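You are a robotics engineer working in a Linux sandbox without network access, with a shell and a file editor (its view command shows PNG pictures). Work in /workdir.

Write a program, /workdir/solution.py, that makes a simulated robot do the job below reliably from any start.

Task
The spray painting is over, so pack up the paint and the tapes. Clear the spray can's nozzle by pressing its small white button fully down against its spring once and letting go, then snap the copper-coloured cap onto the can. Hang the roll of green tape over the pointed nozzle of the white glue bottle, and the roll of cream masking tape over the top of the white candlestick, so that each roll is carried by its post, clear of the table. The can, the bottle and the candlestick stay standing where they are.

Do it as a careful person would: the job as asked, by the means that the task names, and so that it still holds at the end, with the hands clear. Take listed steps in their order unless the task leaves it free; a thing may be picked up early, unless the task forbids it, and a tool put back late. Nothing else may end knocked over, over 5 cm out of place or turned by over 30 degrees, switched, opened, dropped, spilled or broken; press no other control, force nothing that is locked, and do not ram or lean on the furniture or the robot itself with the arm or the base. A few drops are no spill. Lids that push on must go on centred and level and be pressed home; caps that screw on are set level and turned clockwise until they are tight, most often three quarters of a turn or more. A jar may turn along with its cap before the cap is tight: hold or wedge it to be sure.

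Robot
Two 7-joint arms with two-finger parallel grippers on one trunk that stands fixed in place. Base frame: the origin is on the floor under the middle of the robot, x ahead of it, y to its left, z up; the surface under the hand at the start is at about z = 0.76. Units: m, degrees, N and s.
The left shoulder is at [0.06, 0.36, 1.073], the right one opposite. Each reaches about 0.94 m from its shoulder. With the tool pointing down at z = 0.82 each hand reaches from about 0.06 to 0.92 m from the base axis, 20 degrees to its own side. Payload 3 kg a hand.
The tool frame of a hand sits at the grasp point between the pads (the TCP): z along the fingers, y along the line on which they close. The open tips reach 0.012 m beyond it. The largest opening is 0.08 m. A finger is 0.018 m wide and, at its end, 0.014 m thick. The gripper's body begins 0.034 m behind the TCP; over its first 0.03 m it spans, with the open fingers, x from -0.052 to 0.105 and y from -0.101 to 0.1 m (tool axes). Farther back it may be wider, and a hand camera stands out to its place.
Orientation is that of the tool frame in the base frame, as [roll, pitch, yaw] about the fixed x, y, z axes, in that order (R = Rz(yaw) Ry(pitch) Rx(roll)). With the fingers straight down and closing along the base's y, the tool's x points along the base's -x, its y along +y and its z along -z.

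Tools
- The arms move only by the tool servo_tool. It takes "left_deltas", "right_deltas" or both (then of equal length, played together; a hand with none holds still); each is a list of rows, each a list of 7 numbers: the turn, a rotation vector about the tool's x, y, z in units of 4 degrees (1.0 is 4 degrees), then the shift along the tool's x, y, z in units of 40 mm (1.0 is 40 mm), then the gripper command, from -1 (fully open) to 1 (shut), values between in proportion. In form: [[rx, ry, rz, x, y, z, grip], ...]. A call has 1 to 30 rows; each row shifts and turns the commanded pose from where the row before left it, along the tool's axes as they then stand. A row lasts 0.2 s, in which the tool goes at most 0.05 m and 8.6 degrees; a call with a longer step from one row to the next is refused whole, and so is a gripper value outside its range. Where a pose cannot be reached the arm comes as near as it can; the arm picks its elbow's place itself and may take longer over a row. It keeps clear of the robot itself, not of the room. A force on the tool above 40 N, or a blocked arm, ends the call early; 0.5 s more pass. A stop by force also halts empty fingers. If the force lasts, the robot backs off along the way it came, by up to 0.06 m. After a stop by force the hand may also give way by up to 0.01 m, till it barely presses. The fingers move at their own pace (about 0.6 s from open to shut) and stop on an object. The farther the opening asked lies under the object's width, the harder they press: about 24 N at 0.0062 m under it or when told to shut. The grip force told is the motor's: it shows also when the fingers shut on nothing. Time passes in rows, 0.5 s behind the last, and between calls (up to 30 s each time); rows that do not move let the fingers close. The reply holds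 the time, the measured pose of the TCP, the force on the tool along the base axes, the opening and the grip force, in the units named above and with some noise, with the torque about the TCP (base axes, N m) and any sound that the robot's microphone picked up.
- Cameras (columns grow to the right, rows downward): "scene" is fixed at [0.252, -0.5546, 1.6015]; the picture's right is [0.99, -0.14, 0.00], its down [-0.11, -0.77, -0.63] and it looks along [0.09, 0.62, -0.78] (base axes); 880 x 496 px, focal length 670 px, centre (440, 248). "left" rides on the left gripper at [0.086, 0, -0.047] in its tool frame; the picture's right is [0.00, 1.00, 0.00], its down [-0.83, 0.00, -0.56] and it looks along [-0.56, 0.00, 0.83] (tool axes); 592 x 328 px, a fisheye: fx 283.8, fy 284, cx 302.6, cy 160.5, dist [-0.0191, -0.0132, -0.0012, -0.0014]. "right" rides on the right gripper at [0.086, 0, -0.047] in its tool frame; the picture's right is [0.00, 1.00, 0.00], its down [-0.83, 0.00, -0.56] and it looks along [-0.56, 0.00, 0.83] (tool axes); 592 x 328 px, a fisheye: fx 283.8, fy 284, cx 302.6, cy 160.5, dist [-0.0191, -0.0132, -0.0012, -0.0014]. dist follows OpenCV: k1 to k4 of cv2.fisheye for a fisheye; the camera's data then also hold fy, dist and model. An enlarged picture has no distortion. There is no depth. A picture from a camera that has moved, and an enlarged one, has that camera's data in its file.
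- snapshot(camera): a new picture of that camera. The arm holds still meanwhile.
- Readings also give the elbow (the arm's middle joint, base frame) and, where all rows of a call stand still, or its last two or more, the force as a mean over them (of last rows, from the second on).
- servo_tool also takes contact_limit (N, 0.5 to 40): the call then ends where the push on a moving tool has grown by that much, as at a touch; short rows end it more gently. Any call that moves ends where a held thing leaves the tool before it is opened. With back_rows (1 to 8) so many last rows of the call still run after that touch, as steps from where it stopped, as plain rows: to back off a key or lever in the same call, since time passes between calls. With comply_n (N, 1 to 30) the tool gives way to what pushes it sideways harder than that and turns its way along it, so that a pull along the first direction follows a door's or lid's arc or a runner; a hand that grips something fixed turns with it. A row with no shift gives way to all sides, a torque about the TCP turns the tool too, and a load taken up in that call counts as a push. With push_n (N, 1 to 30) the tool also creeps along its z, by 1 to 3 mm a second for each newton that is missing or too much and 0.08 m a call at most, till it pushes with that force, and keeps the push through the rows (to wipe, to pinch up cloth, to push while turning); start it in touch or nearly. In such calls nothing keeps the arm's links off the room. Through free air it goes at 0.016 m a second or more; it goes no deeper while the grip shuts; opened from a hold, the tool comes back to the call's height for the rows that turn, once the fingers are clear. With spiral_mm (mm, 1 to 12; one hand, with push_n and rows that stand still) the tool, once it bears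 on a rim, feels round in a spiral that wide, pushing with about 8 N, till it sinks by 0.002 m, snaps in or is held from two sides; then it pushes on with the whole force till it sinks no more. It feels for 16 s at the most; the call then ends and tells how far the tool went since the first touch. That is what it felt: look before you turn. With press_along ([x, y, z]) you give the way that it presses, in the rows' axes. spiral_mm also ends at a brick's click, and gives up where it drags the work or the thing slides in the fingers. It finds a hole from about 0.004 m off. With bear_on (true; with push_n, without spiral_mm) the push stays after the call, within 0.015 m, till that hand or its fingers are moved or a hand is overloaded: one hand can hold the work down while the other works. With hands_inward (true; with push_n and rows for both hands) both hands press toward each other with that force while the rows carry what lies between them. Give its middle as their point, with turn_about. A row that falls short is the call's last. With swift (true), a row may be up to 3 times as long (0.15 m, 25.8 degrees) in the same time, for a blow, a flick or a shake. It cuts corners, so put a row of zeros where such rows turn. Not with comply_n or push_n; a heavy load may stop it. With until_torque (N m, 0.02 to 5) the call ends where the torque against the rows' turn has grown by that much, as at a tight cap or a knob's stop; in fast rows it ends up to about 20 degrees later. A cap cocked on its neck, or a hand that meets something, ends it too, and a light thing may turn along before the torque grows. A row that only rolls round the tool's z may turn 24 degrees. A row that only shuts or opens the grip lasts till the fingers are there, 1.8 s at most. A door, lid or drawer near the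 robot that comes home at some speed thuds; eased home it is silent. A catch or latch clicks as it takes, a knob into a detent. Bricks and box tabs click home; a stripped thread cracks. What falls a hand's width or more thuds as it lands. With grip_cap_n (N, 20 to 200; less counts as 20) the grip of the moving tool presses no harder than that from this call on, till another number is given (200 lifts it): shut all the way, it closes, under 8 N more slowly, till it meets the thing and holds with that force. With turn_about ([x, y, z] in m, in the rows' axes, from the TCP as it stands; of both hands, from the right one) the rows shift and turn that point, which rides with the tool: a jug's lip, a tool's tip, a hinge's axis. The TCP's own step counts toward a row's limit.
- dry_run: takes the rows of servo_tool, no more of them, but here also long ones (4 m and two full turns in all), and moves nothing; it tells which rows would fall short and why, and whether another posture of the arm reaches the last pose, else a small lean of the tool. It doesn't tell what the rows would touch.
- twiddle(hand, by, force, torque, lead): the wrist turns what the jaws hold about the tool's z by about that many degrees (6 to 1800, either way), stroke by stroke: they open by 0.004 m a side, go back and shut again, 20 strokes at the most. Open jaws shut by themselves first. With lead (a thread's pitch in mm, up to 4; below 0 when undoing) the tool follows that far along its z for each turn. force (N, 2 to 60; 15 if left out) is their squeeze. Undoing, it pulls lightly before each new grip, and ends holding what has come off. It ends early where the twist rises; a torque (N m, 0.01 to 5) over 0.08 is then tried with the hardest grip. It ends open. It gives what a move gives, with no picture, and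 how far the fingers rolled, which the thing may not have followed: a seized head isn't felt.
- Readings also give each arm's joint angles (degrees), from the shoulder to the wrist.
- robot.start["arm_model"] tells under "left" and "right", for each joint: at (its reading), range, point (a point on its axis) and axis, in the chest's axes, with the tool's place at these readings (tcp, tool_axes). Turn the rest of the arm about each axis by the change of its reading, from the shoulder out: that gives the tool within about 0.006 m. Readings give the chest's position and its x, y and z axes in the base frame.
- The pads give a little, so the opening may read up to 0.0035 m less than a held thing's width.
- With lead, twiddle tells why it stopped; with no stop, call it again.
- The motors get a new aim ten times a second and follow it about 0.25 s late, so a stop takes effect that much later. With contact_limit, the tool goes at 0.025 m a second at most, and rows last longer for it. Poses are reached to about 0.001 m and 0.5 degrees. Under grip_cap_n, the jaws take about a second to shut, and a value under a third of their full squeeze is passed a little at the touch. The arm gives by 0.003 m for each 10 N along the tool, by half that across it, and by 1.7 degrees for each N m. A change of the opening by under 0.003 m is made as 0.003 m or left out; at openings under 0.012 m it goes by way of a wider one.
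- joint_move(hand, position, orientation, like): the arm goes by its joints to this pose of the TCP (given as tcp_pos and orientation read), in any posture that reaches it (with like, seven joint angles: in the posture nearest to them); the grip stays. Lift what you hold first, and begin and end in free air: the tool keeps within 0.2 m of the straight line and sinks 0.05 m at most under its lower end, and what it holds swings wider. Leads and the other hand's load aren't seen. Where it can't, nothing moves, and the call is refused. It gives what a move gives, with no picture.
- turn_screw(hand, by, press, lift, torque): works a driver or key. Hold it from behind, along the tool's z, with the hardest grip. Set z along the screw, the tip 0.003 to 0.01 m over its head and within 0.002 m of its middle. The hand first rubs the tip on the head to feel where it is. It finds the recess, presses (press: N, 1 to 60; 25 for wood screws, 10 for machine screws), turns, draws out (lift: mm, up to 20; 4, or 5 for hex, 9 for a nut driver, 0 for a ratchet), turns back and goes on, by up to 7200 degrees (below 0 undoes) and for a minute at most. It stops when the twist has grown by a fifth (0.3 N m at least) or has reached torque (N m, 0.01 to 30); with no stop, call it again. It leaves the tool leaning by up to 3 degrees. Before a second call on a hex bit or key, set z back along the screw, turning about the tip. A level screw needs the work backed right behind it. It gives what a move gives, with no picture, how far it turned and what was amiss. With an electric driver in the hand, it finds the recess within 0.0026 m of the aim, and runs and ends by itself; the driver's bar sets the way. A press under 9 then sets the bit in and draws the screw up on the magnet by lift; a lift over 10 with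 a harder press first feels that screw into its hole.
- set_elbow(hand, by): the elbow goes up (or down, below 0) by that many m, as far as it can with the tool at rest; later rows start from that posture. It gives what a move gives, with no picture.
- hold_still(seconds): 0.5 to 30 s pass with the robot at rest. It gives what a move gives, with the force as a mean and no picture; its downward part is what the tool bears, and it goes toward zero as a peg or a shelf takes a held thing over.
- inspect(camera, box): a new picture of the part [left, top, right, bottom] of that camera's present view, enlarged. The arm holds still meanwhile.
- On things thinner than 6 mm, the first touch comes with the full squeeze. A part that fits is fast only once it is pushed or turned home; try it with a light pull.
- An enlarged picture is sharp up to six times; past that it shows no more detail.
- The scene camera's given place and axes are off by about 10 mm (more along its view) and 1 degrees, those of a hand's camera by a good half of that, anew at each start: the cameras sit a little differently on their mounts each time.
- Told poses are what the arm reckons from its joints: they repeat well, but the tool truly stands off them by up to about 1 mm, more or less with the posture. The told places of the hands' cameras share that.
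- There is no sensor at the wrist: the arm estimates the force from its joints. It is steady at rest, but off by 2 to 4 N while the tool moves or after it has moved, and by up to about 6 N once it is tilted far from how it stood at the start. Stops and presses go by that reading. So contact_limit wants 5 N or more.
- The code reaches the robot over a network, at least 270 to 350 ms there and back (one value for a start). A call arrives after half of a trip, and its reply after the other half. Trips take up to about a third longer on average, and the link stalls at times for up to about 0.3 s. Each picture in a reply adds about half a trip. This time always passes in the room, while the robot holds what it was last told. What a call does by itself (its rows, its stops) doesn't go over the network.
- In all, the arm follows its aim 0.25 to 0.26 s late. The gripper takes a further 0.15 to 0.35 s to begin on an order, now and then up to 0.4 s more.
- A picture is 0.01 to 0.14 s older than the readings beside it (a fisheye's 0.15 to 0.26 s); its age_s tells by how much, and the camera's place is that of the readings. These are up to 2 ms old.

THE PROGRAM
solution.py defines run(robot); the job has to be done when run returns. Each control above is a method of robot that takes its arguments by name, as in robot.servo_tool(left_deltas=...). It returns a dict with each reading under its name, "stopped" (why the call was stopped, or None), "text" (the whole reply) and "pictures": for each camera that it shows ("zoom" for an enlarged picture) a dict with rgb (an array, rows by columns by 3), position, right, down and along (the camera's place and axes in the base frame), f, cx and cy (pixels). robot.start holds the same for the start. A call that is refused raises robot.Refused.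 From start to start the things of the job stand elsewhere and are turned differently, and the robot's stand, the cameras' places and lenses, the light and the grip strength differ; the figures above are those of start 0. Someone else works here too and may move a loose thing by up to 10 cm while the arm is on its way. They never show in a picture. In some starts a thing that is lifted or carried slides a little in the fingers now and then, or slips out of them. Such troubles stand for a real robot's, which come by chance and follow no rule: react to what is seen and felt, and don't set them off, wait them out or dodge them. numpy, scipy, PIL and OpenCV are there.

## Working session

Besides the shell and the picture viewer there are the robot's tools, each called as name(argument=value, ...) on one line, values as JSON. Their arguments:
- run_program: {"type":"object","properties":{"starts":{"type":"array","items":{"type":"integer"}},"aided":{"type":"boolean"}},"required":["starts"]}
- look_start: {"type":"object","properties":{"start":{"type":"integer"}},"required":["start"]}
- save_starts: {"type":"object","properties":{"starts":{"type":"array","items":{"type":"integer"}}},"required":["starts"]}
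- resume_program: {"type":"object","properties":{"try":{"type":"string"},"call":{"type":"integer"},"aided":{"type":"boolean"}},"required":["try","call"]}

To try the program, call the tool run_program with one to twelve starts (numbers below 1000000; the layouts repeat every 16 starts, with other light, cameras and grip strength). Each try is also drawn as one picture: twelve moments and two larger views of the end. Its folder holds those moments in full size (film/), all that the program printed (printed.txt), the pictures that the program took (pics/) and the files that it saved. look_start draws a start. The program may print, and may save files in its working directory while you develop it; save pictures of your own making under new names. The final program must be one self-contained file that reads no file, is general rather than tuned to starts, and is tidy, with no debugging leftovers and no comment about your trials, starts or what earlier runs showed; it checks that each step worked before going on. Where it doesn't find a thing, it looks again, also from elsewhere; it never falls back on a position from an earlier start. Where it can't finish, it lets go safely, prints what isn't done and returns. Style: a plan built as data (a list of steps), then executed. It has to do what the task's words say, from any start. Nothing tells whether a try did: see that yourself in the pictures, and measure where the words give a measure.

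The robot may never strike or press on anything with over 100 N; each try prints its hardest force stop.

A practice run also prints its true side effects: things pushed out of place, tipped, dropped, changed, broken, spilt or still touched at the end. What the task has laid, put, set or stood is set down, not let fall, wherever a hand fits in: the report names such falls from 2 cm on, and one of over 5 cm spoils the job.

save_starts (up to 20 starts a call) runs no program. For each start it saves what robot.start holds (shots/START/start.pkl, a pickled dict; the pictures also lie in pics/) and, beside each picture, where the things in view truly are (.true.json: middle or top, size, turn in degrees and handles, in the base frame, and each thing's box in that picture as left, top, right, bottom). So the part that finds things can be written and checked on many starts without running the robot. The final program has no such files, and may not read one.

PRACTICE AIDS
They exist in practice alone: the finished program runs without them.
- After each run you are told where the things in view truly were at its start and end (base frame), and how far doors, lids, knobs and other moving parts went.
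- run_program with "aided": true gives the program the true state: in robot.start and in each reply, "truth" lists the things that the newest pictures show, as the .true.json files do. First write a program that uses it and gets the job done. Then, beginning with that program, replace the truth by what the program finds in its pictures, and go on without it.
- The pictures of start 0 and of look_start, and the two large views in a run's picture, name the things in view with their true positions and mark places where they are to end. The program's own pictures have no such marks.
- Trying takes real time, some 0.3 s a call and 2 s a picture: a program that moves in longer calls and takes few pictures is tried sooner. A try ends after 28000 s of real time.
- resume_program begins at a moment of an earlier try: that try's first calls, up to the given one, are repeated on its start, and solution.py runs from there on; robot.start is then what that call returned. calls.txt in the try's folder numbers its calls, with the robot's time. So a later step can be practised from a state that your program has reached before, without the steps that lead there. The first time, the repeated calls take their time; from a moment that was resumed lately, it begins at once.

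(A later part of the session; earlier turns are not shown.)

```bash
cd /workdir; cut -c1-220 runs/013_start27/dbg.txt | head -170
```

```text
   3.2 joint_move left [ -5. -20.  -6. 124.  -1.  90.   5.] -> [-13. -19.   1. 124.   1.  90.   2.] 
   7.2 joint_move right [ -4. -19.  -7. 124.  -1.  91.   5.] -> [-20. -19.   7. 124.   2.  91.   1.] 
  calibrate [-8.3  3.5  2.4] [0.37, -0.68, -0.0]
  26 #6 find_post/survey spray can: 0.52 at [379.8  -0.1 850.5] lean 0 err [-0.2  0.9  8.5] tilt 0 (0.9s)
  26 #6 find_post/survey glue bottle: 0.35 at [ 522.6 -168.8  847.5] lean 0 err [-0.4  1.2  0. ] tilt 0 (0.2s)
  26 #6 find_post/survey candlestick: 0.51 at [493.8 121.3 813. ] lean 0 err [-0.2 -0.7  0. ] tilt 0 (0.7s)
  26 #6 find_post/survey copper cap: 0.40 at [299.6  -9.1 777. ] lean 0  (0.1s)
  26 #6 find_post/survey green tape: 0.59 at [ 338.9 -114.2  769.5] lean 0 err [-0.1  0.8 -0. ] tilt 0 (0.2s)
  26 #6 find_post/survey masking tape: 0.70 at [323.2 260.5 772. ] lean 0 err [0.2 0.5 0. ] tilt 0 (0.1s)
  route press_button/press_top right yaw 0 tilt 0 z 1.020 cost 0.00+0.00 at [380.  -0.] q [-11. -25.   4. 137.  41.  68.  82.] (0.0s)
   38.6 r press_top/set_opening [0.4997, -0.3099, 1.1497] F [2.4, -2.6, 0.3] w 0.0 23.4 
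  43 #7 press_top/glance spray can: 0.69 at [379.1   0.3 850.2] lean 0 err [-0.9  1.3  8.2] tilt 0 (0.1s)
   46.7 r press_top/lower [0.3785, 0.0003, 0.9568] F [0.9, -1.5, 1.2] w 0.0 24.2 
   48.1 r press_top/press [0.3793, 0.0001, 0.9533] F [0.2, -2.2, 5.1] w 0.0 23.7 
   49.6 r press_top/press [0.3797, 0.0007, 0.9521] F [-0.8, -3.3, 14.0] w 0.0 23.8 
   51.1 r press_top/press [0.3795, 0.0009, 0.9503] F [-2.3, -4.0, 21.1] w 0.0 23.8  heard: click
   52.6 r press_top/press [0.3792, 0.0009, 0.95] F [-1.4, -5.0, 28.4] w 0.0 24.0 
   54.0 r press_top/press [0.3792, 0.0006, 0.95] F [-1.3, -4.5, 28.3] w 0.0 23.1 
   55.5 r press_top/press [0.379, 0.0006, 0.9499] F [0.8, -4.2, 30.2] w 0.0 23.4 
   57.0 r press_top/press [0.3802, 0.0012, 0.9532] F [-2.4, -1.8, 8.9] w 0.0 23.2 
   59.9 r press_top/set_opening [0.3797, 0.001, 1.0166] F [-1.2, -0.1, 1.6] w 0.0798 0.0 
   64.8 joint_move right [ -6. -19.  -5. 124.  -1.  91.   4.] -> [-19. -19.   6. 123.   2.  91.   1.] 
  63 #7 put_on/find_loose copper cap: 0.44 at [299.7  -9.1 776.8] lean 1 err [-0.3  0.9 -0.2] tilt 0 (1.9s)
  63 #7 put_on/find_loose copper cap: 0.14 at [ 549.2 -275.3  786.3] lean 15 err [ 249.2 -265.3    9.3] tilt 0 (2.0s)
  80 #10 find_loose/examine copper cap: 0.54 at [299.2  -9.2 775.9] lean 1 err [-0.8  0.8 -1.1] tilt 0 (1.4s)
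   hollow -2.08 axis [ 0. -0.  1.]
   hollow 0.00 axis [-0.  0. -1.]
   88.0 joint_move right [ -8. -19.  -4. 123.   0.  91.   4.] -> [-19. -19.   6. 123.   2.  91.   1.] 
  route put_on/pick right yaw -30 tilt -10 z 1.020 cost 0.40+0.65 at [294. -17.] q [-19. -19.   6. 123.   2.  91.   1.] (0.1s)
   89.6 r pick/set_opening [0.4506, -0.4397, 1.1602] F [-0.3, -0.4, 2.2] w 0.0678 0.0 
  94 #11 pick/glance copper cap: 0.53 at [301.   -8.8 775.9] lean 1 err [ 1.   1.2 -1.1] tilt 0 (0.1s)
   98.7 r pick/lower [0.2971, -0.0148, 0.7819] F [1.2, -1.3, 0.8] w 0.0678 0.1 
  99 #12 pick/glance copper cap: 0.44 at [300.9  -8.8 777. ] lean 1 err [ 0.9  1.2 -0. ] tilt 0 (0.1s)
   101.3 r close_on/set_opening [0.2972, -0.015, 0.7818] F [0.9, -1.5, 1.1] w 0.0418 30.0 
  route deliver/carry_to_post right yaw 0 tilt -8 z 0.984 cost 0.00+0.00 at [371.   0.] q [-62. -31. 132. 148.  48.  18.  58.] (0.0s)
   102.9 r carry_to_post/move [0.2968, -0.0148, 0.8851] F [1.2, -1.2, 1.6] w 0.0067 0.1 stopped in row 4 (right hand): the held thing left the tool; the commanded 
snap the cap onto the can: the copper cap is no longer in the fingers
   104.6 r attempt/set_opening [0.2971, -0.015, 0.8851] F [1.3, -1.7, 2.2] w 0.0798 0.0 
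   110.6 joint_move right [-18. -19.   5. 124.   2.  91.   2.] -> [-18. -19.   5. 124.   2.  91.   2.] 
  129 #19 find_post/survey spray can: 0.53 at [379.9   0.5 850.2] lean 0 err [-0.1  1.5  8.2] tilt 0 (0.7s)
  129 #19 find_post/survey glue bottle: 0.34 at [ 522.6 -168.6  847.5] lean 0 err [-0.4  1.4  0. ] tilt 0 (0.2s)
  129 #19 find_post/survey candlestick: 0.54 at [493.7 121.1 813. ] lean 0 err [-0.3 -0.9  0. ] tilt 0 (0.6s)
  129 #19 find_post/survey copper cap: 0.30 at [ 285.1 -106.2  777. ] lean 0  (0.1s)
  129 #19 find_post/survey green tape: 0.58 at [ 338.9 -114.1  769.5] lean 0 err [-0.1  0.9 -0. ] tilt 0 (0.2s)
  129 #19 find_post/survey masking tape: 0.70 at [323.1 260.7 772. ] lean 0 err [0.1 0.7 0. ] tilt 0 (0.0s)
  129 #19 put_on/find_loose copper cap: 0.39 at [ 286.2 -105.9  776.5] lean 172  (2.0s)
  129 #19 put_on/find_loose copper cap: 0.13 at [ 547.8 -279.7  766. ] lean 13  (1.7s)
  150 #22 find_loose/examine copper cap: 0.40 at [ 284.9 -104.8  776.9] lean 179  (1.3s)
   hollow 0.00 axis [-0. -0. -1.]
   hollow 2.02 axis [0. 0. 1.]
   157.9 joint_move right [  4. -20. -14. 124.  -3.  90.   7.] -> [-19. -19.   6. 124.   3.  90.   1.] 
  route put_on/pick right yaw 0 tilt 10 z 1.020 cost 2.77+0.30 at [ 285. -105.] q [-19. -19.   6. 124.   3.  90.   1.] (0.1s)
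   159.5 r pick/set_opening [0.4502, -0.4403, 1.1599] F [-1.5, -1.5, 1.6] w 0.0678 0.1 
  164 #23 pick/glance copper cap: 0.47 at [ 285.  -104.5  776.9] lean 179 err [-1.   1.5 -0.1] tilt 180 (0.1s)
   168.2 r pick/lower [0.2859, -0.1044, 0.7827] F [0.7, -0.3, 2.4] w 0.0678 0.0 
  168 #24 pick/glance copper cap: 0.50 at [ 285.4 -104.3  776.2] lean 179 err [-0.6  1.7 -0.8] tilt 180 (0.1s)
   170.9 r close_on/set_opening [0.2856, -0.1044, 0.7829] F [-0.2, -1.1, 2.1] w 0.0416 30.3 
snap the cap onto the can: the copper cap has to be taken anew
  route attempt/put_down right yaw 135 tilt -33 z 0.840 cost 0.88+0.43 at [ 445. -345.] q [  5.  15.  37. 161.  -8.  15.  49.] (1.9s)
   182.0 r set_on_table/lower [0.4199, -0.3205, 0.7825] F [2.2, -2.0, 1.8] w 0.0416 29.6 stopped in row 7 (right hand): the force on the tool changed by as much as 
   183.2 r release/set_opening [0.4199, -0.3204, 0.7826] F [2.1, -2.3, 1.8] w 0.0674 0.1 
   187.6 r close_on/set_opening [0.4164, -0.3172, 0.7824] F [2.6, -1.0, 1.4] w 0.0407 29.8 
   194.5 r set_on_table/lower [0.424, -0.3248, 0.7859] F [-0.8, 0.8, 1.4] w 0.0407 30.1 stopped in row 7 (right hand): the force on the tool changed by as much as 
   196.2 r release/set_opening [0.4242, -0.3249, 0.786] F [-0.8, 1.4, 1.6] w 0.0678 0.2 
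   202.4 r close_on/set_opening [0.4167, -0.3177, 0.7866] F [3.2, -1.8, 0.5] w 0.0414 29.9 
   209.2 r set_on_table/lower [0.4237, -0.3251, 0.7838] F [0.0, -0.8, 0.3] w 0.0409 28.5 stopped in row 7 (right hand): the force on the tool changed by as much as 
   210.7 r release/set_opening [0.4238, -0.3251, 0.7838] F [0.1, -0.9, 0.2] w 0.0678 0.0 
   215.4 r attempt/set_opening [0.4466, -0.3478, 1.0201] F [0.0, -1.1, 1.4] w 0.0798 0.0 
   223.9 joint_move right [-89. -45.  57. 122.  29. 101. -29.] -> [-20. -19.   7. 124.   2.  90.   1.] 
  244 #31 find_post/survey spray can: 0.52 at [380.    0.3 850.2] lean 0 err [0.  1.3 8.2] tilt 0 (0.8s)
  244 #31 find_post/survey glue bottle: 0.34 at [ 522.5 -168.8  847.5] lean 0 err [-0.5  1.2  0. ] tilt 0 (0.3s)
  244 #31 find_post/survey candlestick: 0.55 at [493.6 120.8 813. ] lean 0 err [-0.4 -1.2  0. ] tilt 0 (0.8s)
  244 #31 find_post/survey copper cap: 0.33 at [ 419.5 -321.   777. ] lean 0 err [-0.5  0.   0. ] tilt 0 (0.1s)
  244 #31 find_post/survey green tape: 0.58 at [ 338.8 -114.3  769.5] lean 0 err [-0.2  0.7 -0. ] tilt 0 (0.2s)
  244 #31 find_post/survey masking tape: 0.71 at [323.  260.4 772. ] lean 0 err [0.  0.4 0. ] tilt 0 (0.1s)
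  244 #31 put_on/find_loose copper cap: 0.35 at [ 419.3 -321.2  776.5] lean 5 err [-0.7 -0.2 -0.5] tilt 0 (2.2s)
  244 #31 put_on/find_loose copper cap: 0.10 at [ 563.5 -289.9  782.6] lean 89 err [143.5  31.1   5.6] tilt 0 (1.9s)
  266 #34 find_loose/examine copper cap: 0.53 at [ 418.8 -320.7  776.8] lean 2  (1.3s)
   hollow -4.73 axis [0. 0. 1.]
   hollow 0.00 axis [-0. -0. -1.]
   272.2 joint_move right [ -4. -19.  -7. 124.  -1.  91.   5.] -> [-18. -19.   5. 124.   2.  91.   1.] 
  route put_on/pick right yaw 0 tilt 10 z 1.020 cost 0.16+0.00 at [ 419. -321.] q [-18. -19.   5. 124.   2.  91.   1.] (0.1s)
   273.8 r pick/set_opening [0.4503, -0.4398, 1.1599] F [0.2, 0.0, 2.1] w 0.0678 0.0 
  277 #35 pick/glance copper cap: 0.44 at [ 418.9 -320.3  776.8] lean 2 err [-1.1  0.7 -0.2] tilt 0 (0.1s)
   281.4 r pick/lower [0.4197, -0.3202, 0.7826] F [2.1, -0.5, 1.8] w 0.0678 0.2 
  281 #36 pick/glance copper cap: 0.51 at [ 419.9 -320.   776.2] lean 2 err [-0.1  1.  -0.8] tilt 0 (0.1s)
   284.2 r close_on/set_opening [0.4198, -0.3202, 0.7827] F [2.1, -0.7, 1.7] w 0.0416 29.9 
  route deliver/carry_to_post right yaw 0 tilt 9 z 0.984 cost 0.00+0.00 at [390.   0.] q [-10.  14.  14. 155.  -8.  22.  11.] (0.0s)
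   286.3 r carry_to_post/move [0.4198, -0.3199, 0.9289] F [0.5, -1.6, 1.4] w 0.0 21.0 stopped in row 6 (right hand): the held thing left the tool; the commanded 
snap the cap onto the can: the copper cap is no longer in the fingers
   288.2 r attempt/set_opening [0.42, -0.3199, 0.9291] F [0.5, -1.4, 1.4] w 0.08 0.0 
   292.8 joint_move right [-18. -19.   5. 124.   2.  91.   2.] -> [-18. -19.   5. 124.   2.  90.   2.] 
  314 #43 find_post/survey spray can: 0.52 at [379.7   0.4 850.5] lean 0 err [-0.3  1.4  8.5] tilt 0 (0.9s)
  314 #43 find_post/survey glue bottle: 0.35 at [ 522.6 -168.5  847.5] lean 0 err [-0.4  1.5  0. ] tilt 0 (0.3s)
  314 #43 find_post/survey candlestick: 0.55 at [493.4 121.2 813. ] lean 0 err [-0.6 -0.8  0. ] tilt 0 (0.7s)
  314 #43 find_post/survey copper cap: 0.34 at [ 441.2 -248.8  777. ] lean 0 err [-0.8 -1.8  0. ] tilt 180 (0.1s)
  314 #43 find_post/survey green tape: 0.58 at [ 338.6 -114.1  769.5] lean 0 err [-0.4  0.9 -0. ] tilt 0 (0.2s)
  314 #43 find_post/survey masking tape: 0.70 at [323.  260.4 772. ] lean 0 err [-0.   0.4  0. ] tilt 0 (0.1s)
  314 #43 put_on/find_loose copper cap: 0.41 at [ 441.5 -246.7  777. ] lean 178 err [-0.5  0.3  0. ] tilt 180 (2.5s)
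  314 #43 put_on/find_loose copper cap: 0.13 at [ 548.6 -275.4  785.5] lean 23 err [106.6 -28.4   8.5] tilt 180 (2.1s)
  336 #46 find_loose/examine copper cap: 0.39 at [ 440.9 -247.5  774.6] lean 4  (1.5s)
   hollow 2.40 axis [-0.  -0.1  1. ]
   hollow 0.00 axis [ 0.   0.1 -1. ]
   342.4 joint_move right [ -4. -20.  -7. 124.  -1.  91.   5.] -> [-20. -19.   7. 123.   2.  91.   1.] 
  route put_on/pick right yaw -90 tilt 30 z 1.020 cost 3.03+0.00 at [ 441. -249.] q [-20. -19.   7. 123.   2.  91.   1.] (0.2s)
   344.1 r pick/set_opening [0.4503, -0.4399, 1.1604] F [-0.2, 0.8, 0.9] w 0.068 0.0 
  348 #47 pick/glance copper cap: 0.27 at [ 442.2 -247.5  774.6] lean 176 err [ 0.2 -0.5 -2.4] tilt 180 (0.1s)
   353.0 r pick/lower [0.4427, -0.2492, 0.7802] F [0.4, -1.5, 2.6] w 0.068 0.1 
  353 #48 pick/glance copper cap: 0.36 at [ 442.4 -247.5  773.6] lean 176 err [ 0.4 -0.5 -3.4] tilt 180 (0.1s)
   355.6 r close_on/set_opening [0.4426, -0.2492, 0.7799] F [0.7, -1.5, 2.6] w 0.0414 29.8 
snap the cap onto the can: the copper cap has to be taken anew
  route attempt/put_down right yaw -75 tilt -33 z 0.840 cost 0.69+0.57 at [ 371. -286.] q [-14.  19.  26. 149.  72.  23.  31.] (1.3s)
   363.3 r set_on_table/lower [0.3807, -0.3214, 0.7812] F [0.0, -0.6, 1.7] w 0.0414 30.2 stopped in row 7 (right hand): the force on the tool changed by as much as 
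   364.7 r release/set_opening [0.3808, -0.3214, 0.7811] F [0.0, -0.5, 1.8] w 0.0674 0.0 
   368.9 r close_on/set_opening [0.3816, -0.3252, 0.7819] F [0.0, -1.4, 1.2] w 0.0409 30.0 
   377.8 r set_on_table/lower [0.3794, -0.3137, 0.7859] F [1.3, -0.2, 2.3] w 0.0405 28.7 stopped in row 7 (right hand): the force on the tool changed by as much as 
   379.3 r release/set_opening [0.3795, -0.3136, 0.786] F [1.3, -0.1, 2.5] w 0.0674 0.0 
   385.1 r close_on/set_opening [0.3818, -0.3243, 0.7872] F [0.3, -1.7, 0.7] w 0.0414 29.8 
   392.3 r set_on_table/lower [0.3788, -0.313, 0.783] F [2.6, -1.1, 2.2] w 0.0414 30.2 stopped in row 7 (right hand): the force on the tool changed by as much as 
   393.8 r release/set_opening [0.3788, -0.3129, 0.7832] F [2.6, -1.1, 2.4] w 0.0672 0.0 
   398.4 r attempt/set_opening [0.3708, -0.2814, 1.0202] F [2.0, -1.2, 1.9] w 0.08 0.0 
   407.3 joint_move right [ 122.   25. -142.  123.   13.   93.  -10.] -> [-20. -19.   6. 124.   3.  90.   1.] 
  427 #55 find_post/survey spray can: 0.52 at [380.1   0.5 850.5] lean 0 err [0.1 1.5 8.5] tilt 0 (0.9s)
  427 #55 find_post/survey glue bottle: 0.35 at [ 522.8 -168.7  847.5] lean 0 err [-0.2  1.3  0. ] tilt 0 (0.2s)
  427 #55 find_post/survey candlestick: 0.53 at [494.3 121.1 813. ] lean 0 err [ 0.3 -0.9  0. ] tilt 0 (0.7s)
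  427 #55 find_post/survey copper cap: 0.33 at [ 380.6 -317.7  777. ] lean 0 err [0.6 0.3 0. ] tilt 0 (0.1s)
  427 #55 find_post/survey green tape: 0.58 at [ 339.1 -114.   769.5] lean 0 err [ 0.1  1.  -0. ] tilt 0 (0.2s)
  427 #55 find_post/survey masking tape: 0.69 at [323.7 260.6 772. ] lean 0 err [0.7 0.6 0. ] tilt 0 (0.1s)
  427 #55 put_on/find_loose copper cap: 0.37 at [ 380.2 -317.8  776.2] lean 5 err [ 0.2  0.2 -0.8] tilt 0 (2.4s)
  427 #55 put_on/find_loose copper cap: 0.13 at [ 548.7 -275.3  784.1] lean 16 err [168.7  42.7   7.1] tilt 0 (2.2s)
  448 #58 find_loose/examine copper cap: 0.58 at [ 379.5 -318.1  776.1] lean 3  (1.5s)
   hollow -4.67 axis [0. 0. 1.]
   hollow 0.00 axis [-0. -0. -1.]
   455.1 joint_move right [ -4. -19.  -7. 123.  -1.  91.   5.] -> [-20. -19.   7. 124.   2.  91.   1.] 
  route put_on/pick right yaw 0 tilt 20 z 1.020 cost 0.29+0.00 at [ 381. -318.] q [-20. -19.   7. 124.   2.  91.   1.] (0.3s)
   456.8 r pick/set_opening [0.4498, -0.4407, 1.1598] F [1.8, 0.2, 1.4] w 0.068 0.1 
  460 #59 pick/glance copper cap: 0.45 at [ 379.5 -317.1  776.1] lean 3 err [-0.5  0.9 -0.9] tilt 0 (0.1s)
   464.5 r pick/lower [0.3806, -0.3175, 0.7816] F [-0.2, -2.1, 1.8] w 0.068 0.0 
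  464 #60 pick/glance copper cap: 0.50 at [ 380.5 -316.7  776.1] lean 3 err [ 0.5  1.3 -0.9] tilt 0 (0.1s)
   467.4 r close_on/set_opening [0.3806, -0.3176, 0.7817] F [-0.2, -1.9, 1.7] w 0.042 30.0 
  route deliver/carry_to_post right yaw 0 tilt 20 z 0.984 cost 0.00+0.00 at [401.   0.] q [-10.  13.  15. 155.  -3.  32.   8.] (0.0s)
   470.9 r carry_to_post/move [0.4005, -0.1406, 0.9831] F [-0.1, -0.3, 2.3] w 0.0004 0.0 stopped in row 14 (right hand): the held thing left the tool; the commanded heard: thud
snap the cap onto the can: the copper cap is no longer in the fingers
   472.7 r attempt/set_opening [0.4006, -0.14, 0.983] F [-0.5, -0.4, 2.0] w 0.08 0.1 
   479.2 joint_move right [-16. -19.   4. 123.   2.  91.   2.] -> [-19. -19.   6. 124.   2.  91.   1.] 
  498 #67 find_post/survey spray can: 0.52 at [380.1   0.3 850.5] lean 0 err [0.1 1.3 8.5] tilt 0 (0.7s)
  498 #67 find_post/survey glue bottle: 0.34 at [ 522.8 -168.7  847.5] lean 0 err [-0.2  1.3  0. ] tilt 0 (0.4s)
  498 #67 find_post/survey candlestick: 0.57 at [493.8 121.  813. ] lean 0 err [-0.2 -1.   0. ] tilt 0 (0.7s)
  498 #67 find_post/survey copper cap: 0.39 at [ 393.7 -194.3  777. ] lean 0 err [-0.3  0.7  0. ] tilt 0 (0.1s)
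  498 #67 find_post/survey green tape: 0.59 at [ 338.9 -114.2  769.5] lean 0 err [-0.1  0.8 -0. ] tilt 0 (0.2s)
  498 #67 find_post/survey masking tape: 0.71 at [323.2 260.4 772. ] lean 0 err [0.2 0.4 0. ] tilt 0 (0.1s)
  498 #67 put_on/find_loose copper cap: 0.42 at [ 393.9 -194.2  777.8] lean 179 err [-0.1  0.8  0.8] tilt 0 (2.5s)
  498 #67 put_on/find_loose copper cap: 0.13 at [ 548.7 -275.1  787.1] lean 18 err [154.7 -80.1  10.1] tilt 0 (2.2s)
  520 #70 find_loose/examine copper cap: 0.54 at [ 393.1 -194.7  776.4] lean 1 err [-0.9  0.3 -0.6] tilt 0 (1.5s)
   hollow -5.18 axis [0. 0. 1.]
   hollow 0.00 axis [-0. -0. -1.]
   526.3 joint_move right [ -4. -19.  -7. 123.  -1.  91.   4.] -> [-19. -19.   6. 124.   2.  91.   1.] 
  route put_on/pick right yaw -15 tilt 10 z 1.020 cost 0.17+0.00 at [ 394. -195.] q [-19. -19.   6. 124.   2.  91.   1.] (0.1s)
   528.0 r pick/set_opening [0.4501, -0.4404, 1.1603] F [1.3, -2.1, 3.1] w 0.068 0.0 
  532 #71 pick/glance copper cap: 0.48 at [ 393.4 -194.   776.4] lean 1 err [-0.6  1.  -0.6] tilt 0 (0.1s)
   536.2 r pick/lower [0.3944, -0.1937, 0.783] F [1.6, -2.3, 2.4] w 0.068 0.0 
  536 #72 pick/glance copper cap: 0.53 at [ 394.1 -193.9  776.1] lean 1 err [ 0.1  1.1 -0.9] tilt 0 (0.1s)
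   539.0 r close_on/set_opening [0.3945, -0.1938, 0.7828] F [1.7, -2.4, 2.2] w 0.0409 30.2 
  route deliver/carry_to_post right yaw 0 tilt 10 z 0.984 cost 0.00+0.00 at [391.   0.] q [ -3.  16.  25. 154.  -2.  20.  39.] (0.0s)
  543 #73 deliver/measure_grip copper cap: 0.62 at [408.5   1.9 978.1] lean 1 err [ 0.5  0.9 -0.9] tilt 1 (0.3s)
  543 #74 deliver/glance spray can: 0.51 at [379.2   0.4 850.5] lean 0 err [-0.8  1.4  8.5] tilt 0 (0.1s)
   545.5 r lower_onto_post/move [0.3803, -0.0025, 0.9844] F [0.5, -0.8, 0.9] w 0.0409 29.5 
   546.6 r lower_onto_post/move [0.3799, 0.0001, 0.9708] F [0.3, -1.4, 1.2] w 0.0409 30.2 
   548.5 r lower_onto_post/lower [0.3803, -0.0005, 0.9534] F [0.8, -0.9, 2.3] w 0.0409 29.2 
   550.5 r lower_onto_post/lower [0.3812, -0.0015, 0.9424] F [1.7, -1.1, 0.9] w 0.0409 30.2 stopped in row 5 (right hand): the force on the tool changed by as much as 
```

View /workdir/runs/013_start27/film.png

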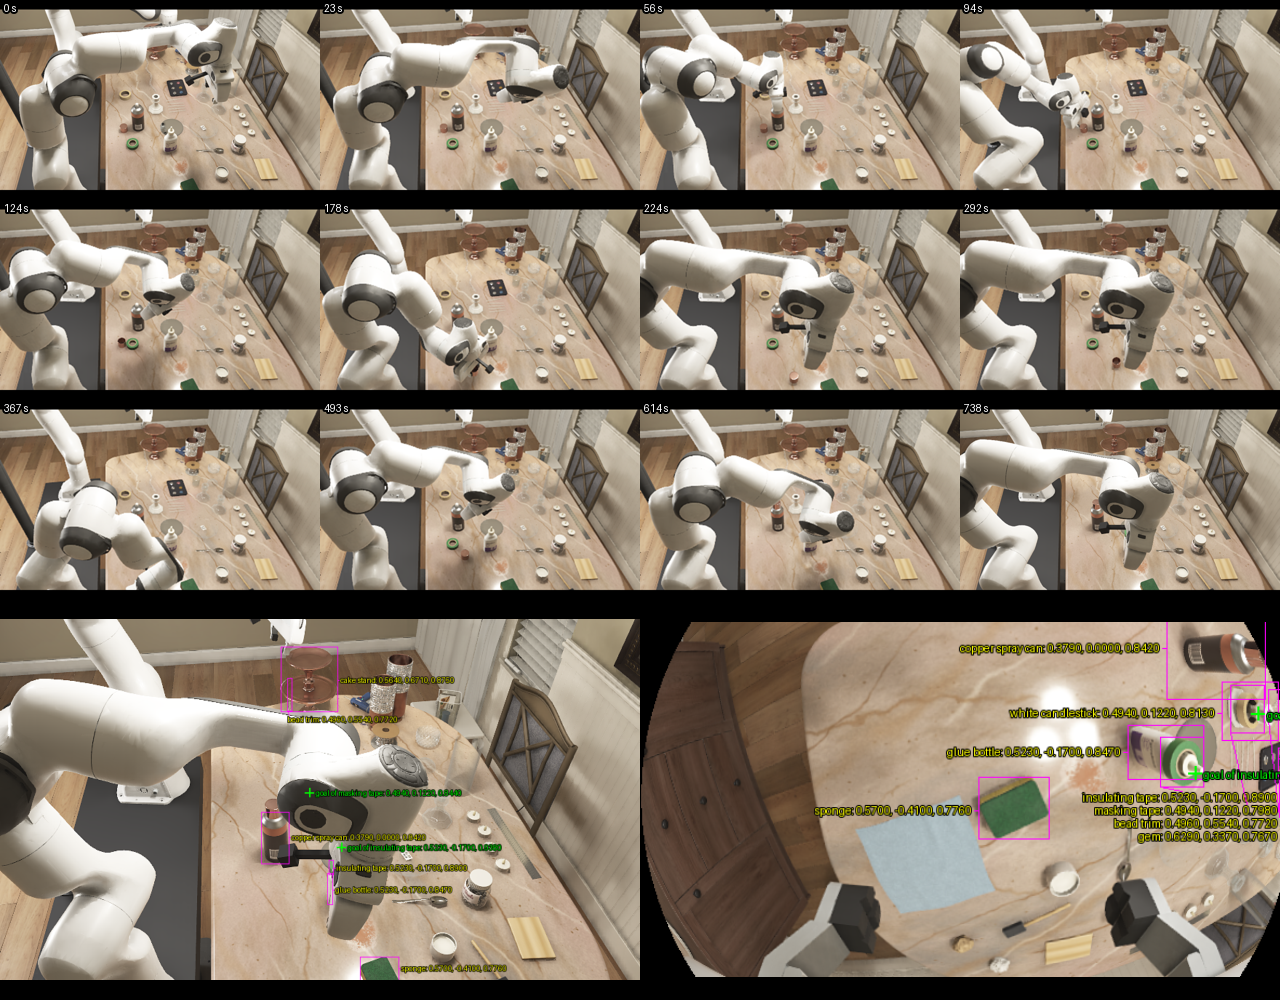

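```bash
cd /workdir; cut -c1-200 runs/013_start27/dbg.txt | sed -n 170,190p; echo; grep -n "press\|lower_onto\|glance spray" runs/013_start21/dbg.txt | cut -c1-190 | head -50; echo; grep -n "glance green\|no longer\|examine green" runs/013_start25/dbg.txt | cut -c1-190
```

```text
   550.5 r lower_onto_post/lower [0.3812, -0.0015, 0.9424] F [1.7, -1.1, 0.9] w 0.0409 30.2 stopped in row 5 (right hand): the force on the tool changed by as much as 
   551.9 r deliver/press [0.3814, -0.001, 0.9411] F [-0.2, -2.2, 12.2] w 0.0409 29.6  heard: snap
   553.4 r deliver/press [0.3811, -0.0009, 0.941] F [-2.6, -3.0, 24.4] w 0.0409 30.2 
   554.8 r deliver/press [0.3812, -0.0009, 0.941] F [-2.2, -3.1, 24.8] w 0.0409 29.9 
   556.3 r deliver/press [0.3815, -0.0012, 0.941] F [-2.8, -2.0, 27.0] w 0.0409 30.2 
   557.8 r deliver/press [0.3814, -0.0015, 0.941] F [2.0, -0.6, 1.8] w 0.0409 29.7 
   559.2 r release/set_opening [0.3805, -0.0012, 0.941] F [2.4, -0.3, 1.5] w 0.0678 0.0 
  570 #77 put_on/examine copper cap: 0.52 at [378.9   0.9 935.6] lean 1 err [-0.1  0.9  0.6] tilt 0 (0.7s)
   hollow -2.84 axis [-0.  0.  1.]
   hollow 0.00 axis [ 0. -0. -1.]
   576.6 joint_move right [-24. -20.  10. 124.   4.  91.   0.] -> [-20. -19.   8. 123.   3.  91.   1.] 
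  575 #77 put_on/find_loose green tape: 0.15 at [ 544.8 -396.9  797.7] lean 89 err [ 205.8 -281.9   28.2] tilt 0 (1.8s)
  575 #77 put_on/find_loose green tape: 0.60 at [ 338.9 -114.2  769.8] lean 1 err [-0.1  0.8  0.3] tilt 0 (1.9s)
  590 #80 find_loose/examine green tape: 0.80 at [ 338.3 -114.5  769.3] lean 1 err [-0.7  0.5 -0.2] tilt 0 (1.5s)
   596.6 joint_move right [-18. -19.   5. 124.   2.  90.   1.] -> [-18. -19.   5. 124.   2.  90.   2.] 
  route put_on/pick right yaw -45 tilt 35 z 1.020 cost 0.18+0.00 at [ 341. -117.] q [-18. -19.   5. 124.   2.  90.   2.] (0.3s)
   598.4 r pick/set_opening [0.4499, -0.4405, 1.1597] F [1.2, 0.3, 1.4] w 0.0798 0.0 
  602 #81 pick/glance green tape: 0.72 at [ 338.8 -113.4  769.3] lean 1 err [-0.2  1.6 -0.2] tilt 0 (0.1s)
   607.1 r pick/lower [0.3419, -0.1162, 0.777] F [0.6, 0.1, 0.4] w 0.0798 0.0 
  607 #82 pick/glance green tape: 0.78 at [ 338.4 -113.1  770.1] lean 1 err [-0.6  1.9  0.6] tilt 0 (0.1s)
   609.8 r close_on/set_opening [0.3419, -0.1162, 0.777] F [0.8, 0.2, 0.3] w 0.0607 30.2 

10:  route press_button/press_top right yaw 0 tilt 0 z 1.020 cost 0.00+0.00 at [432. -87.] q [ -5. -25.  -1. 138.  39.  66.  83.] (0.0s)
11:   39.7 r press_top/set_opening [0.4991, -0.3097, 1.1488] F [1.1, -0.8, -0.8] w 0.0 19.3 
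12:  44 #7 press_top/glance spray can: 0.64 at [431.2 -87.1 850.5] lean 0 err [-0.8 -0.1  8.5] tilt 0 (0.1s)
13:   47.6 r press_top/lower [0.4309, -0.0881, 0.9571] F [1.3, -0.4, 0.8] w 0.0 19.2 
14:   49.1 r press_top/press [0.4311, -0.0877, 0.9534] F [0.0, -0.9, 3.9] w 0.0 19.5 
15:   50.5 r press_top/press [0.4316, -0.0874, 0.9524] F [-1.0, -0.9, 12.8] w 0.0 19.6 
16:   52.0 r press_top/press [0.4311, -0.0878, 0.9506] F [-2.6, -1.5, 20.0] w 0.0 18.8  heard: click
17:   53.5 r press_top/press [0.4311, -0.0878, 0.9502] F [-3.4, -3.0, 25.8] w 0.0 18.9 
18:   54.9 r press_top/press [0.4311, -0.0878, 0.9502] F [-4.8, -2.0, 30.1] w 0.0 19.3 
19:   56.4 r press_top/press [0.4313, -0.0876, 0.9534] F [-0.6, -1.8, 7.9] w 0.0 19.5 
20:   59.2 r press_top/set_opening [0.431, -0.0879, 1.0169] F [1.4, -0.2, 0.5] w 0.0797 0.1 
36:  102 #14 deliver/glance spray can: 0.51 at [431.4 -86.8 850.8] lean 0 err [-0.6  0.2  8.8] tilt 0 (0.1s)
37:   104.7 r lower_onto_post/move [0.4305, -0.0877, 0.9842] F [2.4, -1.2, 0.7] w 0.0413 26.9 
38:   105.7 r lower_onto_post/move [0.4295, -0.0864, 0.9704] F [0.8, -0.5, 0.9] w 0.0413 27.3 
39:   107.6 r lower_onto_post/lower [0.4305, -0.087, 0.9516] F [1.8, -0.4, 0.4] w 0.0413 27.2 
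40:   109.3 r lower_onto_post/lower [0.4305, -0.0873, 0.9409] F [0.5, -0.4, -3.2] w 0.041 26.1 stopped in row 4 (right hand): the force on the tool changed by as much as  heard: snap
41:   110.8 r deliver/press [0.4309, -0.0871, 0.94] F [-1.1, -0.8, 4.4] w 0.041 27.1 
42:   112.2 r deliver/press [0.4312, -0.0862, 0.9398] F [-3.5, -2.4, 17.4] w 0.041 26.0 
43:   113.7 r deliver/press [0.4308, -0.0863, 0.9396] F [-3.1, -2.9, 22.1] w 0.041 26.8 
44:   115.1 r deliver/press [0.431, -0.0867, 0.9398] F [0.7, -0.5, -2.9] w 0.041 26.3 
83:   238.6 r lower_onto_post/move [0.5496, -0.3056, 0.9721] F [1.6, -0.5, -0.4] w 0.0612 27.0 
84:   239.7 r lower_onto_post/move [0.5501, -0.3062, 0.9584] F [1.4, -0.5, -0.7] w 0.0612 26.6 
85:   242.9 r lower_onto_post/lower [0.5503, -0.3068, 0.9107] F [1.5, -0.9, -0.5] w 0.0612 26.5 
86:   245.0 r lower_onto_post/lower [0.5502, -0.3064, 0.899] F [0.5, -1.2, 0.3] w 0.0612 26.8 stopped in row 5 (right hand): the force on the tool changed by as much as 
107:   331.8 l lower_onto_post/move [0.4724, 0.1063, 0.9059] F [-1.8, -0.8, -0.4] w 0.0691 27.4 
108:   333.6 l lower_onto_post/move [0.4712, 0.1049, 0.8918] F [-0.2, -0.4, -0.7] w 0.0691 26.7 
109:   338.2 l lower_onto_post/lower [0.4723, 0.1078, 0.8164] F [-0.6, -0.8, -0.4] w 0.0691 26.8 
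110:   340.1 l lower_onto_post/lower [0.4721, 0.106, 0.8061] F [-1.0, 0.0, 0.5] w 0.0691 27.2 stopped in row 4 (left hand): the force on the tool changed by as much as w

54:  149 #20 find_loose/examine green tape: 0.73 at [346.1 -76.7 769.1] lean 0 err [ 0.1 -1.7 -0.4] tilt 0 (1.2s)
58:  162 #21 pick/glance green tape: 0.82 at [346.1 -75.3 769.1] lean 0 err [ 0.1 -0.3 -0.4] tilt 0 (0.1s)
60:  167 #22 pick/glance green tape: 0.81 at [345.9 -75.  769.8] lean 0 err [-0.1 -0.   0.3] tilt 0 (0.1s)
64:hang the green tape on the glue bottle: the green tape is no longer in the fingers
74:  220 #32 find_loose/examine green tape: 0.87 at [362.  -66.8 769.6] lean 0 err [-0.  -0.8  0.1] tilt 0 (1.2s)
78:  234 #33 pick/glance green tape: 0.10 at [353.7 -58.8 769.6] lean 0 err [ -8.3 -74.8   0.1] tilt 0 (0.1s)
79:hang the green tape on the glue bottle: the green tape is no longer where it was seen
89:  281 #43 find_loose/examine green tape: 0.72 at [361.8  28.5 769. ] lean 0 err [-0.2 -1.5 -0.5] tilt 0 (1.2s)
93:  296 #44 pick/glance green tape: 0.72 at [363.2  27.7 769. ] lean 0 err [ 1.2 -2.3 -0.5] tilt 0 (0.1s)
95:  301 #45 pick/glance green tape: 0.81 at [363.6  27.9 770. ] lean 0 err [ 1.6 -2.1  0.5] tilt 0 (0.1s)
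105:  337 #50 put_on/examine green tape: 0.69 at [ 564.2 -120.7  890.7] lean 2 err [-0.8 -1.7  0.2] tilt 3 (1.2s)
```

```bash
cd /workdir; sed -n 44,82p runs/013_start21/dbg.txt | cut -c1-190
```

```text
   115.1 r deliver/press [0.431, -0.0867, 0.9398] F [0.7, -0.5, -2.9] w 0.041 26.3 
   116.6 r release/set_opening [0.4307, -0.0866, 0.941] F [1.2, -1.1, 0.3] w 0.0679 0.1 
  128 #17 put_on/examine copper cap: 0.63 at [426.2 -88.3 935.1] lean 0 err [-0.8 -0.3  0.1] tilt 0 (0.5s)
   hollow -4.49 axis [-0.  0.  1.]
   hollow 0.00 axis [ 0. -0. -1.]
   132.8 joint_move right [-21. -20.   8. 124.   3.  90.   0.] -> [-13. -19.   1. 124.   1.  90.   2.] 
  132 #17 put_on/find_loose green tape: 0.20 at [ 542.8 -402.2  783.9] lean 100 err [ 167.8 -172.2   14.4] tilt 0 (1.4s)
  132 #17 put_on/find_loose green tape: 0.63 at [ 375.3 -230.1  769.8] lean 0 err [ 0.3 -0.1  0.3] tilt 0 (1.6s)
  144 #20 find_loose/examine green tape: 0.84 at [ 374.8 -230.5  769.5] lean 0 err [-0.2 -0.5 -0. ] tilt 0 (1.2s)
   151.1 joint_move right [-10. -19.  -2. 123.   0.  91.   4.] -> [-13. -19.   1. 124.   1.  90.   3.] 
  route put_on/pick right yaw -45 tilt 35 z 1.020 cost 0.17+0.06 at [ 377. -233.] q [-13. -19.   1. 124.   1.  90.   3.] (0.3s)
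   152.9 r pick/set_opening [0.4501, -0.4402, 1.1597] F [1.3, 1.2, 0.6] w 0.0799 0.0 
  156 #21 pick/glance green tape: 0.78 at [ 374.9 -230.2  769.5] lean 0 err [-0.1 -0.2 -0. ] tilt 0 (0.1s)
   161.1 r pick/lower [0.3776, -0.2326, 0.7786] F [2.4, 0.7, 0.4] w 0.0799 0.2 
  161 #22 pick/glance green tape: 0.79 at [ 374.8 -230.   769.8] lean 0 err [-0.2 -0.   0.3] tilt 0 (0.1s)
   163.7 r close_on/set_opening [0.3775, -0.2327, 0.7787] F [2.6, 0.6, 0.4] w 0.0605 26.6 
  route deliver/carry_to_post right yaw -75 tilt 35 z 0.974 cost 0.00+0.00 at [ 559. -340.] q [ -3.  18.  14. 150.  39.  41.  20.] (0.0s)
   165.6 r carry_to_post/move [0.3774, -0.2319, 0.8927] F [2.0, 0.8, 0.4] w 0.0 20.4 stopped in row 5 (right hand): the held thing left the tool; the commanded 
hang the green tape on the glue bottle: the green tape is no longer in the fingers
   167.2 r attempt/set_opening [0.3775, -0.2318, 0.8926] F [1.8, 0.6, 0.1] w 0.0797 0.1 
   172.2 joint_move right [-11. -19.  -1. 124.   1.  90.   3.] -> [-13. -19.   1. 124.   1.  91.   3.] 
  191 #29 find_post/survey spray can: 0.32 at [426.6 -88.3 850.8] lean 0 err [-0.4 -0.3  8.8] tilt 0 (0.9s)
  191 #29 find_post/survey glue bottle: 0.35 at [ 548.7 -303.1  847.5] lean 0 err [-0.3 -0.1  0. ] tilt 0 (0.2s)
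  191 #29 find_post/survey candlestick: 0.51 at [469.7  98.2 813. ] lean 0 err [-0.3 -1.8  0. ] tilt 0 (0.6s)
  191 #29 find_post/survey green tape: 0.62 at [ 371.7 -231.4  769.5] lean 0 err [-0.3 -0.4 -0. ] tilt 0 (0.2s)
  191 #29 find_post/survey masking tape: 0.74 at [329.9 149.7 772. ] lean 0 err [-0.1 -0.3  0. ] tilt 0 (0.1s)
  191 #29 put_on/find_loose green tape: 0.16 at [ 551.4 -424.6  796.3] lean 90 err [ 179.4 -193.6   26.8] tilt 0 (1.4s)
  191 #29 put_on/find_loose green tape: 0.62 at [ 371.7 -231.5  769.4] lean 0 err [-0.3 -0.5 -0.1] tilt 0 (1.6s)
  211 #32 find_loose/examine green tape: 0.84 at [ 371.2 -231.9  769.7] lean 0 err [-0.8 -0.9  0.2] tilt 0 (1.3s)
   219.1 joint_move right [  0. -20. -11. 124.  -2.  90.   6.] -> [-12. -19.   0. 124.   1.  91.   3.] 
  route put_on/pick right yaw -60 tilt 35 z 1.020 cost 0.14+0.03 at [ 373. -235.] q [-12. -19.   0. 124.   1.  91.   3.] (0.2s)
   220.4 r pick/set_opening [0.4502, -0.4402, 1.1599] F [0.8, 0.6, -0.1] w 0.0797 0.0 
  224 #33 pick/glance green tape: 0.83 at [ 371.3 -231.5  769.7] lean 0 err [-0.7 -0.5  0.2] tilt 0 (0.1s)
   228.8 r pick/lower [0.373, -0.2343, 0.7781] F [1.4, -0.8, 0.4] w 0.0797 0.0 
  229 #34 pick/glance green tape: 0.81 at [ 371.3 -231.4  769.7] lean 0 err [-0.7 -0.4  0.2] tilt 0 (0.1s)
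   231.5 r close_on/set_opening [0.3729, -0.2344, 0.7781] F [1.2, -0.8, 0.2] w 0.0612 27.1 
  route deliver/carry_to_post right yaw -75 tilt 35 z 0.973 cost 0.00+0.00 at [ 559. -340.] q [ -5.  16.  16. 154.  54.  36.  20.] (0.0s)
  236 #35 deliver/measure_grip green tape: 0.77 at [ 564.4 -364.1  963.2] lean 1 err [-0.6 -0.1  0.2] tilt 1 (0.4s)
  236 #36 deliver/glance glue bottle: 0.46 at [ 548.6 -303.2  846.5] lean 0 err [-0.4 -0.2 -1. ] tilt 0 (0.1s)
```

```bash
cd /workdir; awk 'length>120{print FILENAME": "FNR": "length": "$0}' dev/main.py; python3 - <<'E'
import ast,re,collections
src=open('/workdir/dev/main.py').read(); t=ast.parse(src)
names=collections.Counter(re.findall(r'[A-Za-z_]\w*',src))
for n in ast.walk(t):
    if isinstance(n,(ast.FunctionDef,ast.ClassDef)) and names[n.name]<2: print('unused def',n.name)
    if isinstance(n,ast.Name) and isinstance(n.ctx,ast.Store) and names[n.id]<2: print('unused var',n.id,n.lineno)
    if isinstance(n,ast.Attribute) and isinstance(n.ctx,ast.Store) and names[n.attr]<2: print('unused attr',n.attr)
    if isinstance(n,ast.alias) and names[(n.asname or n.name)]<2: print('unused import',n.name)
for f in ast.walk(t):
    if isinstance(f,ast.FunctionDef):
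        loads={n.id for n in ast.walk(f) if isinstance(n,ast.Name) and isinstance(n.ctx,ast.Load)}
        for n in ast.walk(f):
            if isinstance(n,ast.Name) and isinstance(n.ctx,ast.Store) and n.id not in loads and n.id!='_': print('local unused',f.name,n.id)
        for a in f.args.args:
            if a.arg not in loads and a.arg!='self': print('arg unused',f.name,a.arg)
E
python3 -m pyflakes dev/main.py 2>&1 | head
```

```text
dev/main.py: 193: 124:             grazing = (r0 + (r1 - r0) * (1000 * (eye[2] + self.half) - z0) / (z1 - z0)) / (1000 * np.hypot(*eye[:2]) + 1e-6)
dev/main.py: 196: 121:                 runs.append([self.point(r0 + (r1 - r0) * s, z0 + (z1 - z0) * s, angle) for s in (shares, shares + 0.01)])
dev/main.py: 236: 122:     outline=[(0, 0), (33.2, 0), (33.2, 137.5), (26.5, 151), (13.5, 160), (13.5, 164), (7.5, 164), (7.5, 179.5), (0, 181)],
dev/main.py: 366: 133:                 vertex = [(a - c) / (2 * (a - 2 * b + c) - 1e-9) for a, b, c in (likeness[i - 1:i + 2, j], likeness[i, j - 1:j + 2])]
dev/main.py: 676: 124:             shift = -UP * np.clip((force + 1 - felt) / 3000, 0.001, 0.005) + 0.7 * FLAT * (start - self.pose.p) * (felt > 5)
dev/main.py: 828: 122:             if match > 0.7 * MIN_EDGES and self.can_lie(step, pose) and self.examine(step, [pose] + thing.fallen(pose.p)):
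dev/main.py: 872: 123:         pitches = [Rotation.from_rotvec(arm.pose.R[:, 1] * angle, degrees=True).as_matrix() for angle in range(-21, 22, 7)]
dev/main.py: 1163: 125:     Step("snap the cap onto the can", Job.put_on, CAN, CAP, seat=0.175, play=0.005, tilts=(0, -8, 20), peek=0.045, force=24),
dev/main.py: 1164: 147:     Step("hang the green tape on the glue bottle", Job.put_on, BOTTLE, GREEN_ROLL, seat=0.130, play=0.009, tilts=(45, 35, 55), yaw=75, peek=0.056),
dev/main.py: 1165: 139:     Step("hang the masking tape on the candlestick", Job.put_on, CANDLESTICK, CREAM_ROLL, seat=0.0375, play=0.009, tilts=(55, 52), yaw=75),
unused def __matmul__
python3.13: No module named pyflakes
```

```bash
cd /workdir; for d in runs/0{07,08,09,10,13}_*; do [ -f $d/dbg.txt ] || continue; echo -n "$(basename $d) "; grep "press_top/press\|press_button/press\|/press " $d/dbg.txt | python3 -c "
import sys,re
out=[]
for l in sys.stdin:
    m=re.search(r'(\w+)/press \[(.*?)\] F \[(.*?)\]',l)
    if not m: continue
    z=float(m[2].split(',')[2]); f=float(m[3].split(',')[2])
    out.append('%s%.1f:%.0f%s'%(m[1][0],z*1000-900,f,'C' if 'click' in l else 'S' if 'snap' in l else ''))
print(' '.join(out))"; done | cut -c1-230
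```

```text
007_start10 
007_start11 
007_start12 
007_start13 
007_start2 
007_start3 
007_start4 
007_start5 
007_start6 
007_start7 
007_start8 
007_start9 
008_start10 
008_start12 
008_start14 
008_start4 
009_start16 p53.8:0 p53.4:10 p51.5:17C p50.9:25 p50.5:28 p50.6:29 p54.0:7 d42.5:10 d41.6:21S d41.5:22 d41.5:25 d41.5:2
009_start18 p53.5:5 p52.0:12C p50.5:19 p50.4:26 p50.3:30 p53.6:7 d42.4:9 d41.2:16S d41.2:24 d41.2:25 d41.5:1
010_start17 p53.3:4 p51.5:12C p50.4:19 p50.5:26 p50.1:30 p53.3:8 d40.8:12 d40.3:20S d40.1:25 d40.0:26 d40.0:28 d40.1:3
010_start19 p53.5:2 p52.2:11 p50.5:17C p50.2:25 p50.1:29 p50.0:31 p52.9:9
010_start20 p53.2:2 p51.8:9C p50.3:16 p50.1:22 p50.1:29 p52.9:5
010_start21 p53.3:3 p52.4:12 p50.7:18C p50.3:27 p50.3:29 p50.3:30 p53.6:6 d41.7:11 d40.7:20S d40.6:24 d40.6:1
010_start22 p53.2:4 p52.0:12 p49.9:19C p49.9:25 p49.9:30 p53.0:8
010_start23 p53.5:6 p52.1:12C p50.5:21 p50.4:29 p50.1:28 p50.1:31 p53.4:8 d41.8:8 d41.1:16 d40.6:21S d40.6:25 d40.5:25 d40.7:2
013_start21 p53.4:4 p52.4:13 p50.6:20C p50.2:26 p50.2:30 p53.4:8 d40.0:4 d39.8:17 d39.6:22 d39.8:-3
013_start25 p53.0:5 p51.2:12C p49.9:20 p49.8:27 p49.8:29 p49.7:30 p52.7:6 d42.2:11 d41.1:20S d41.1:24 d41.0:26 d41.1:0
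013_start27 p53.3:5 p52.1:14 p50.3:21C p50.0:28 p50.0:28 p49.9:30 p53.2:9 d41.1:12S d41.0:24 d41.0:25 d41.0:27 d41.0:2
```

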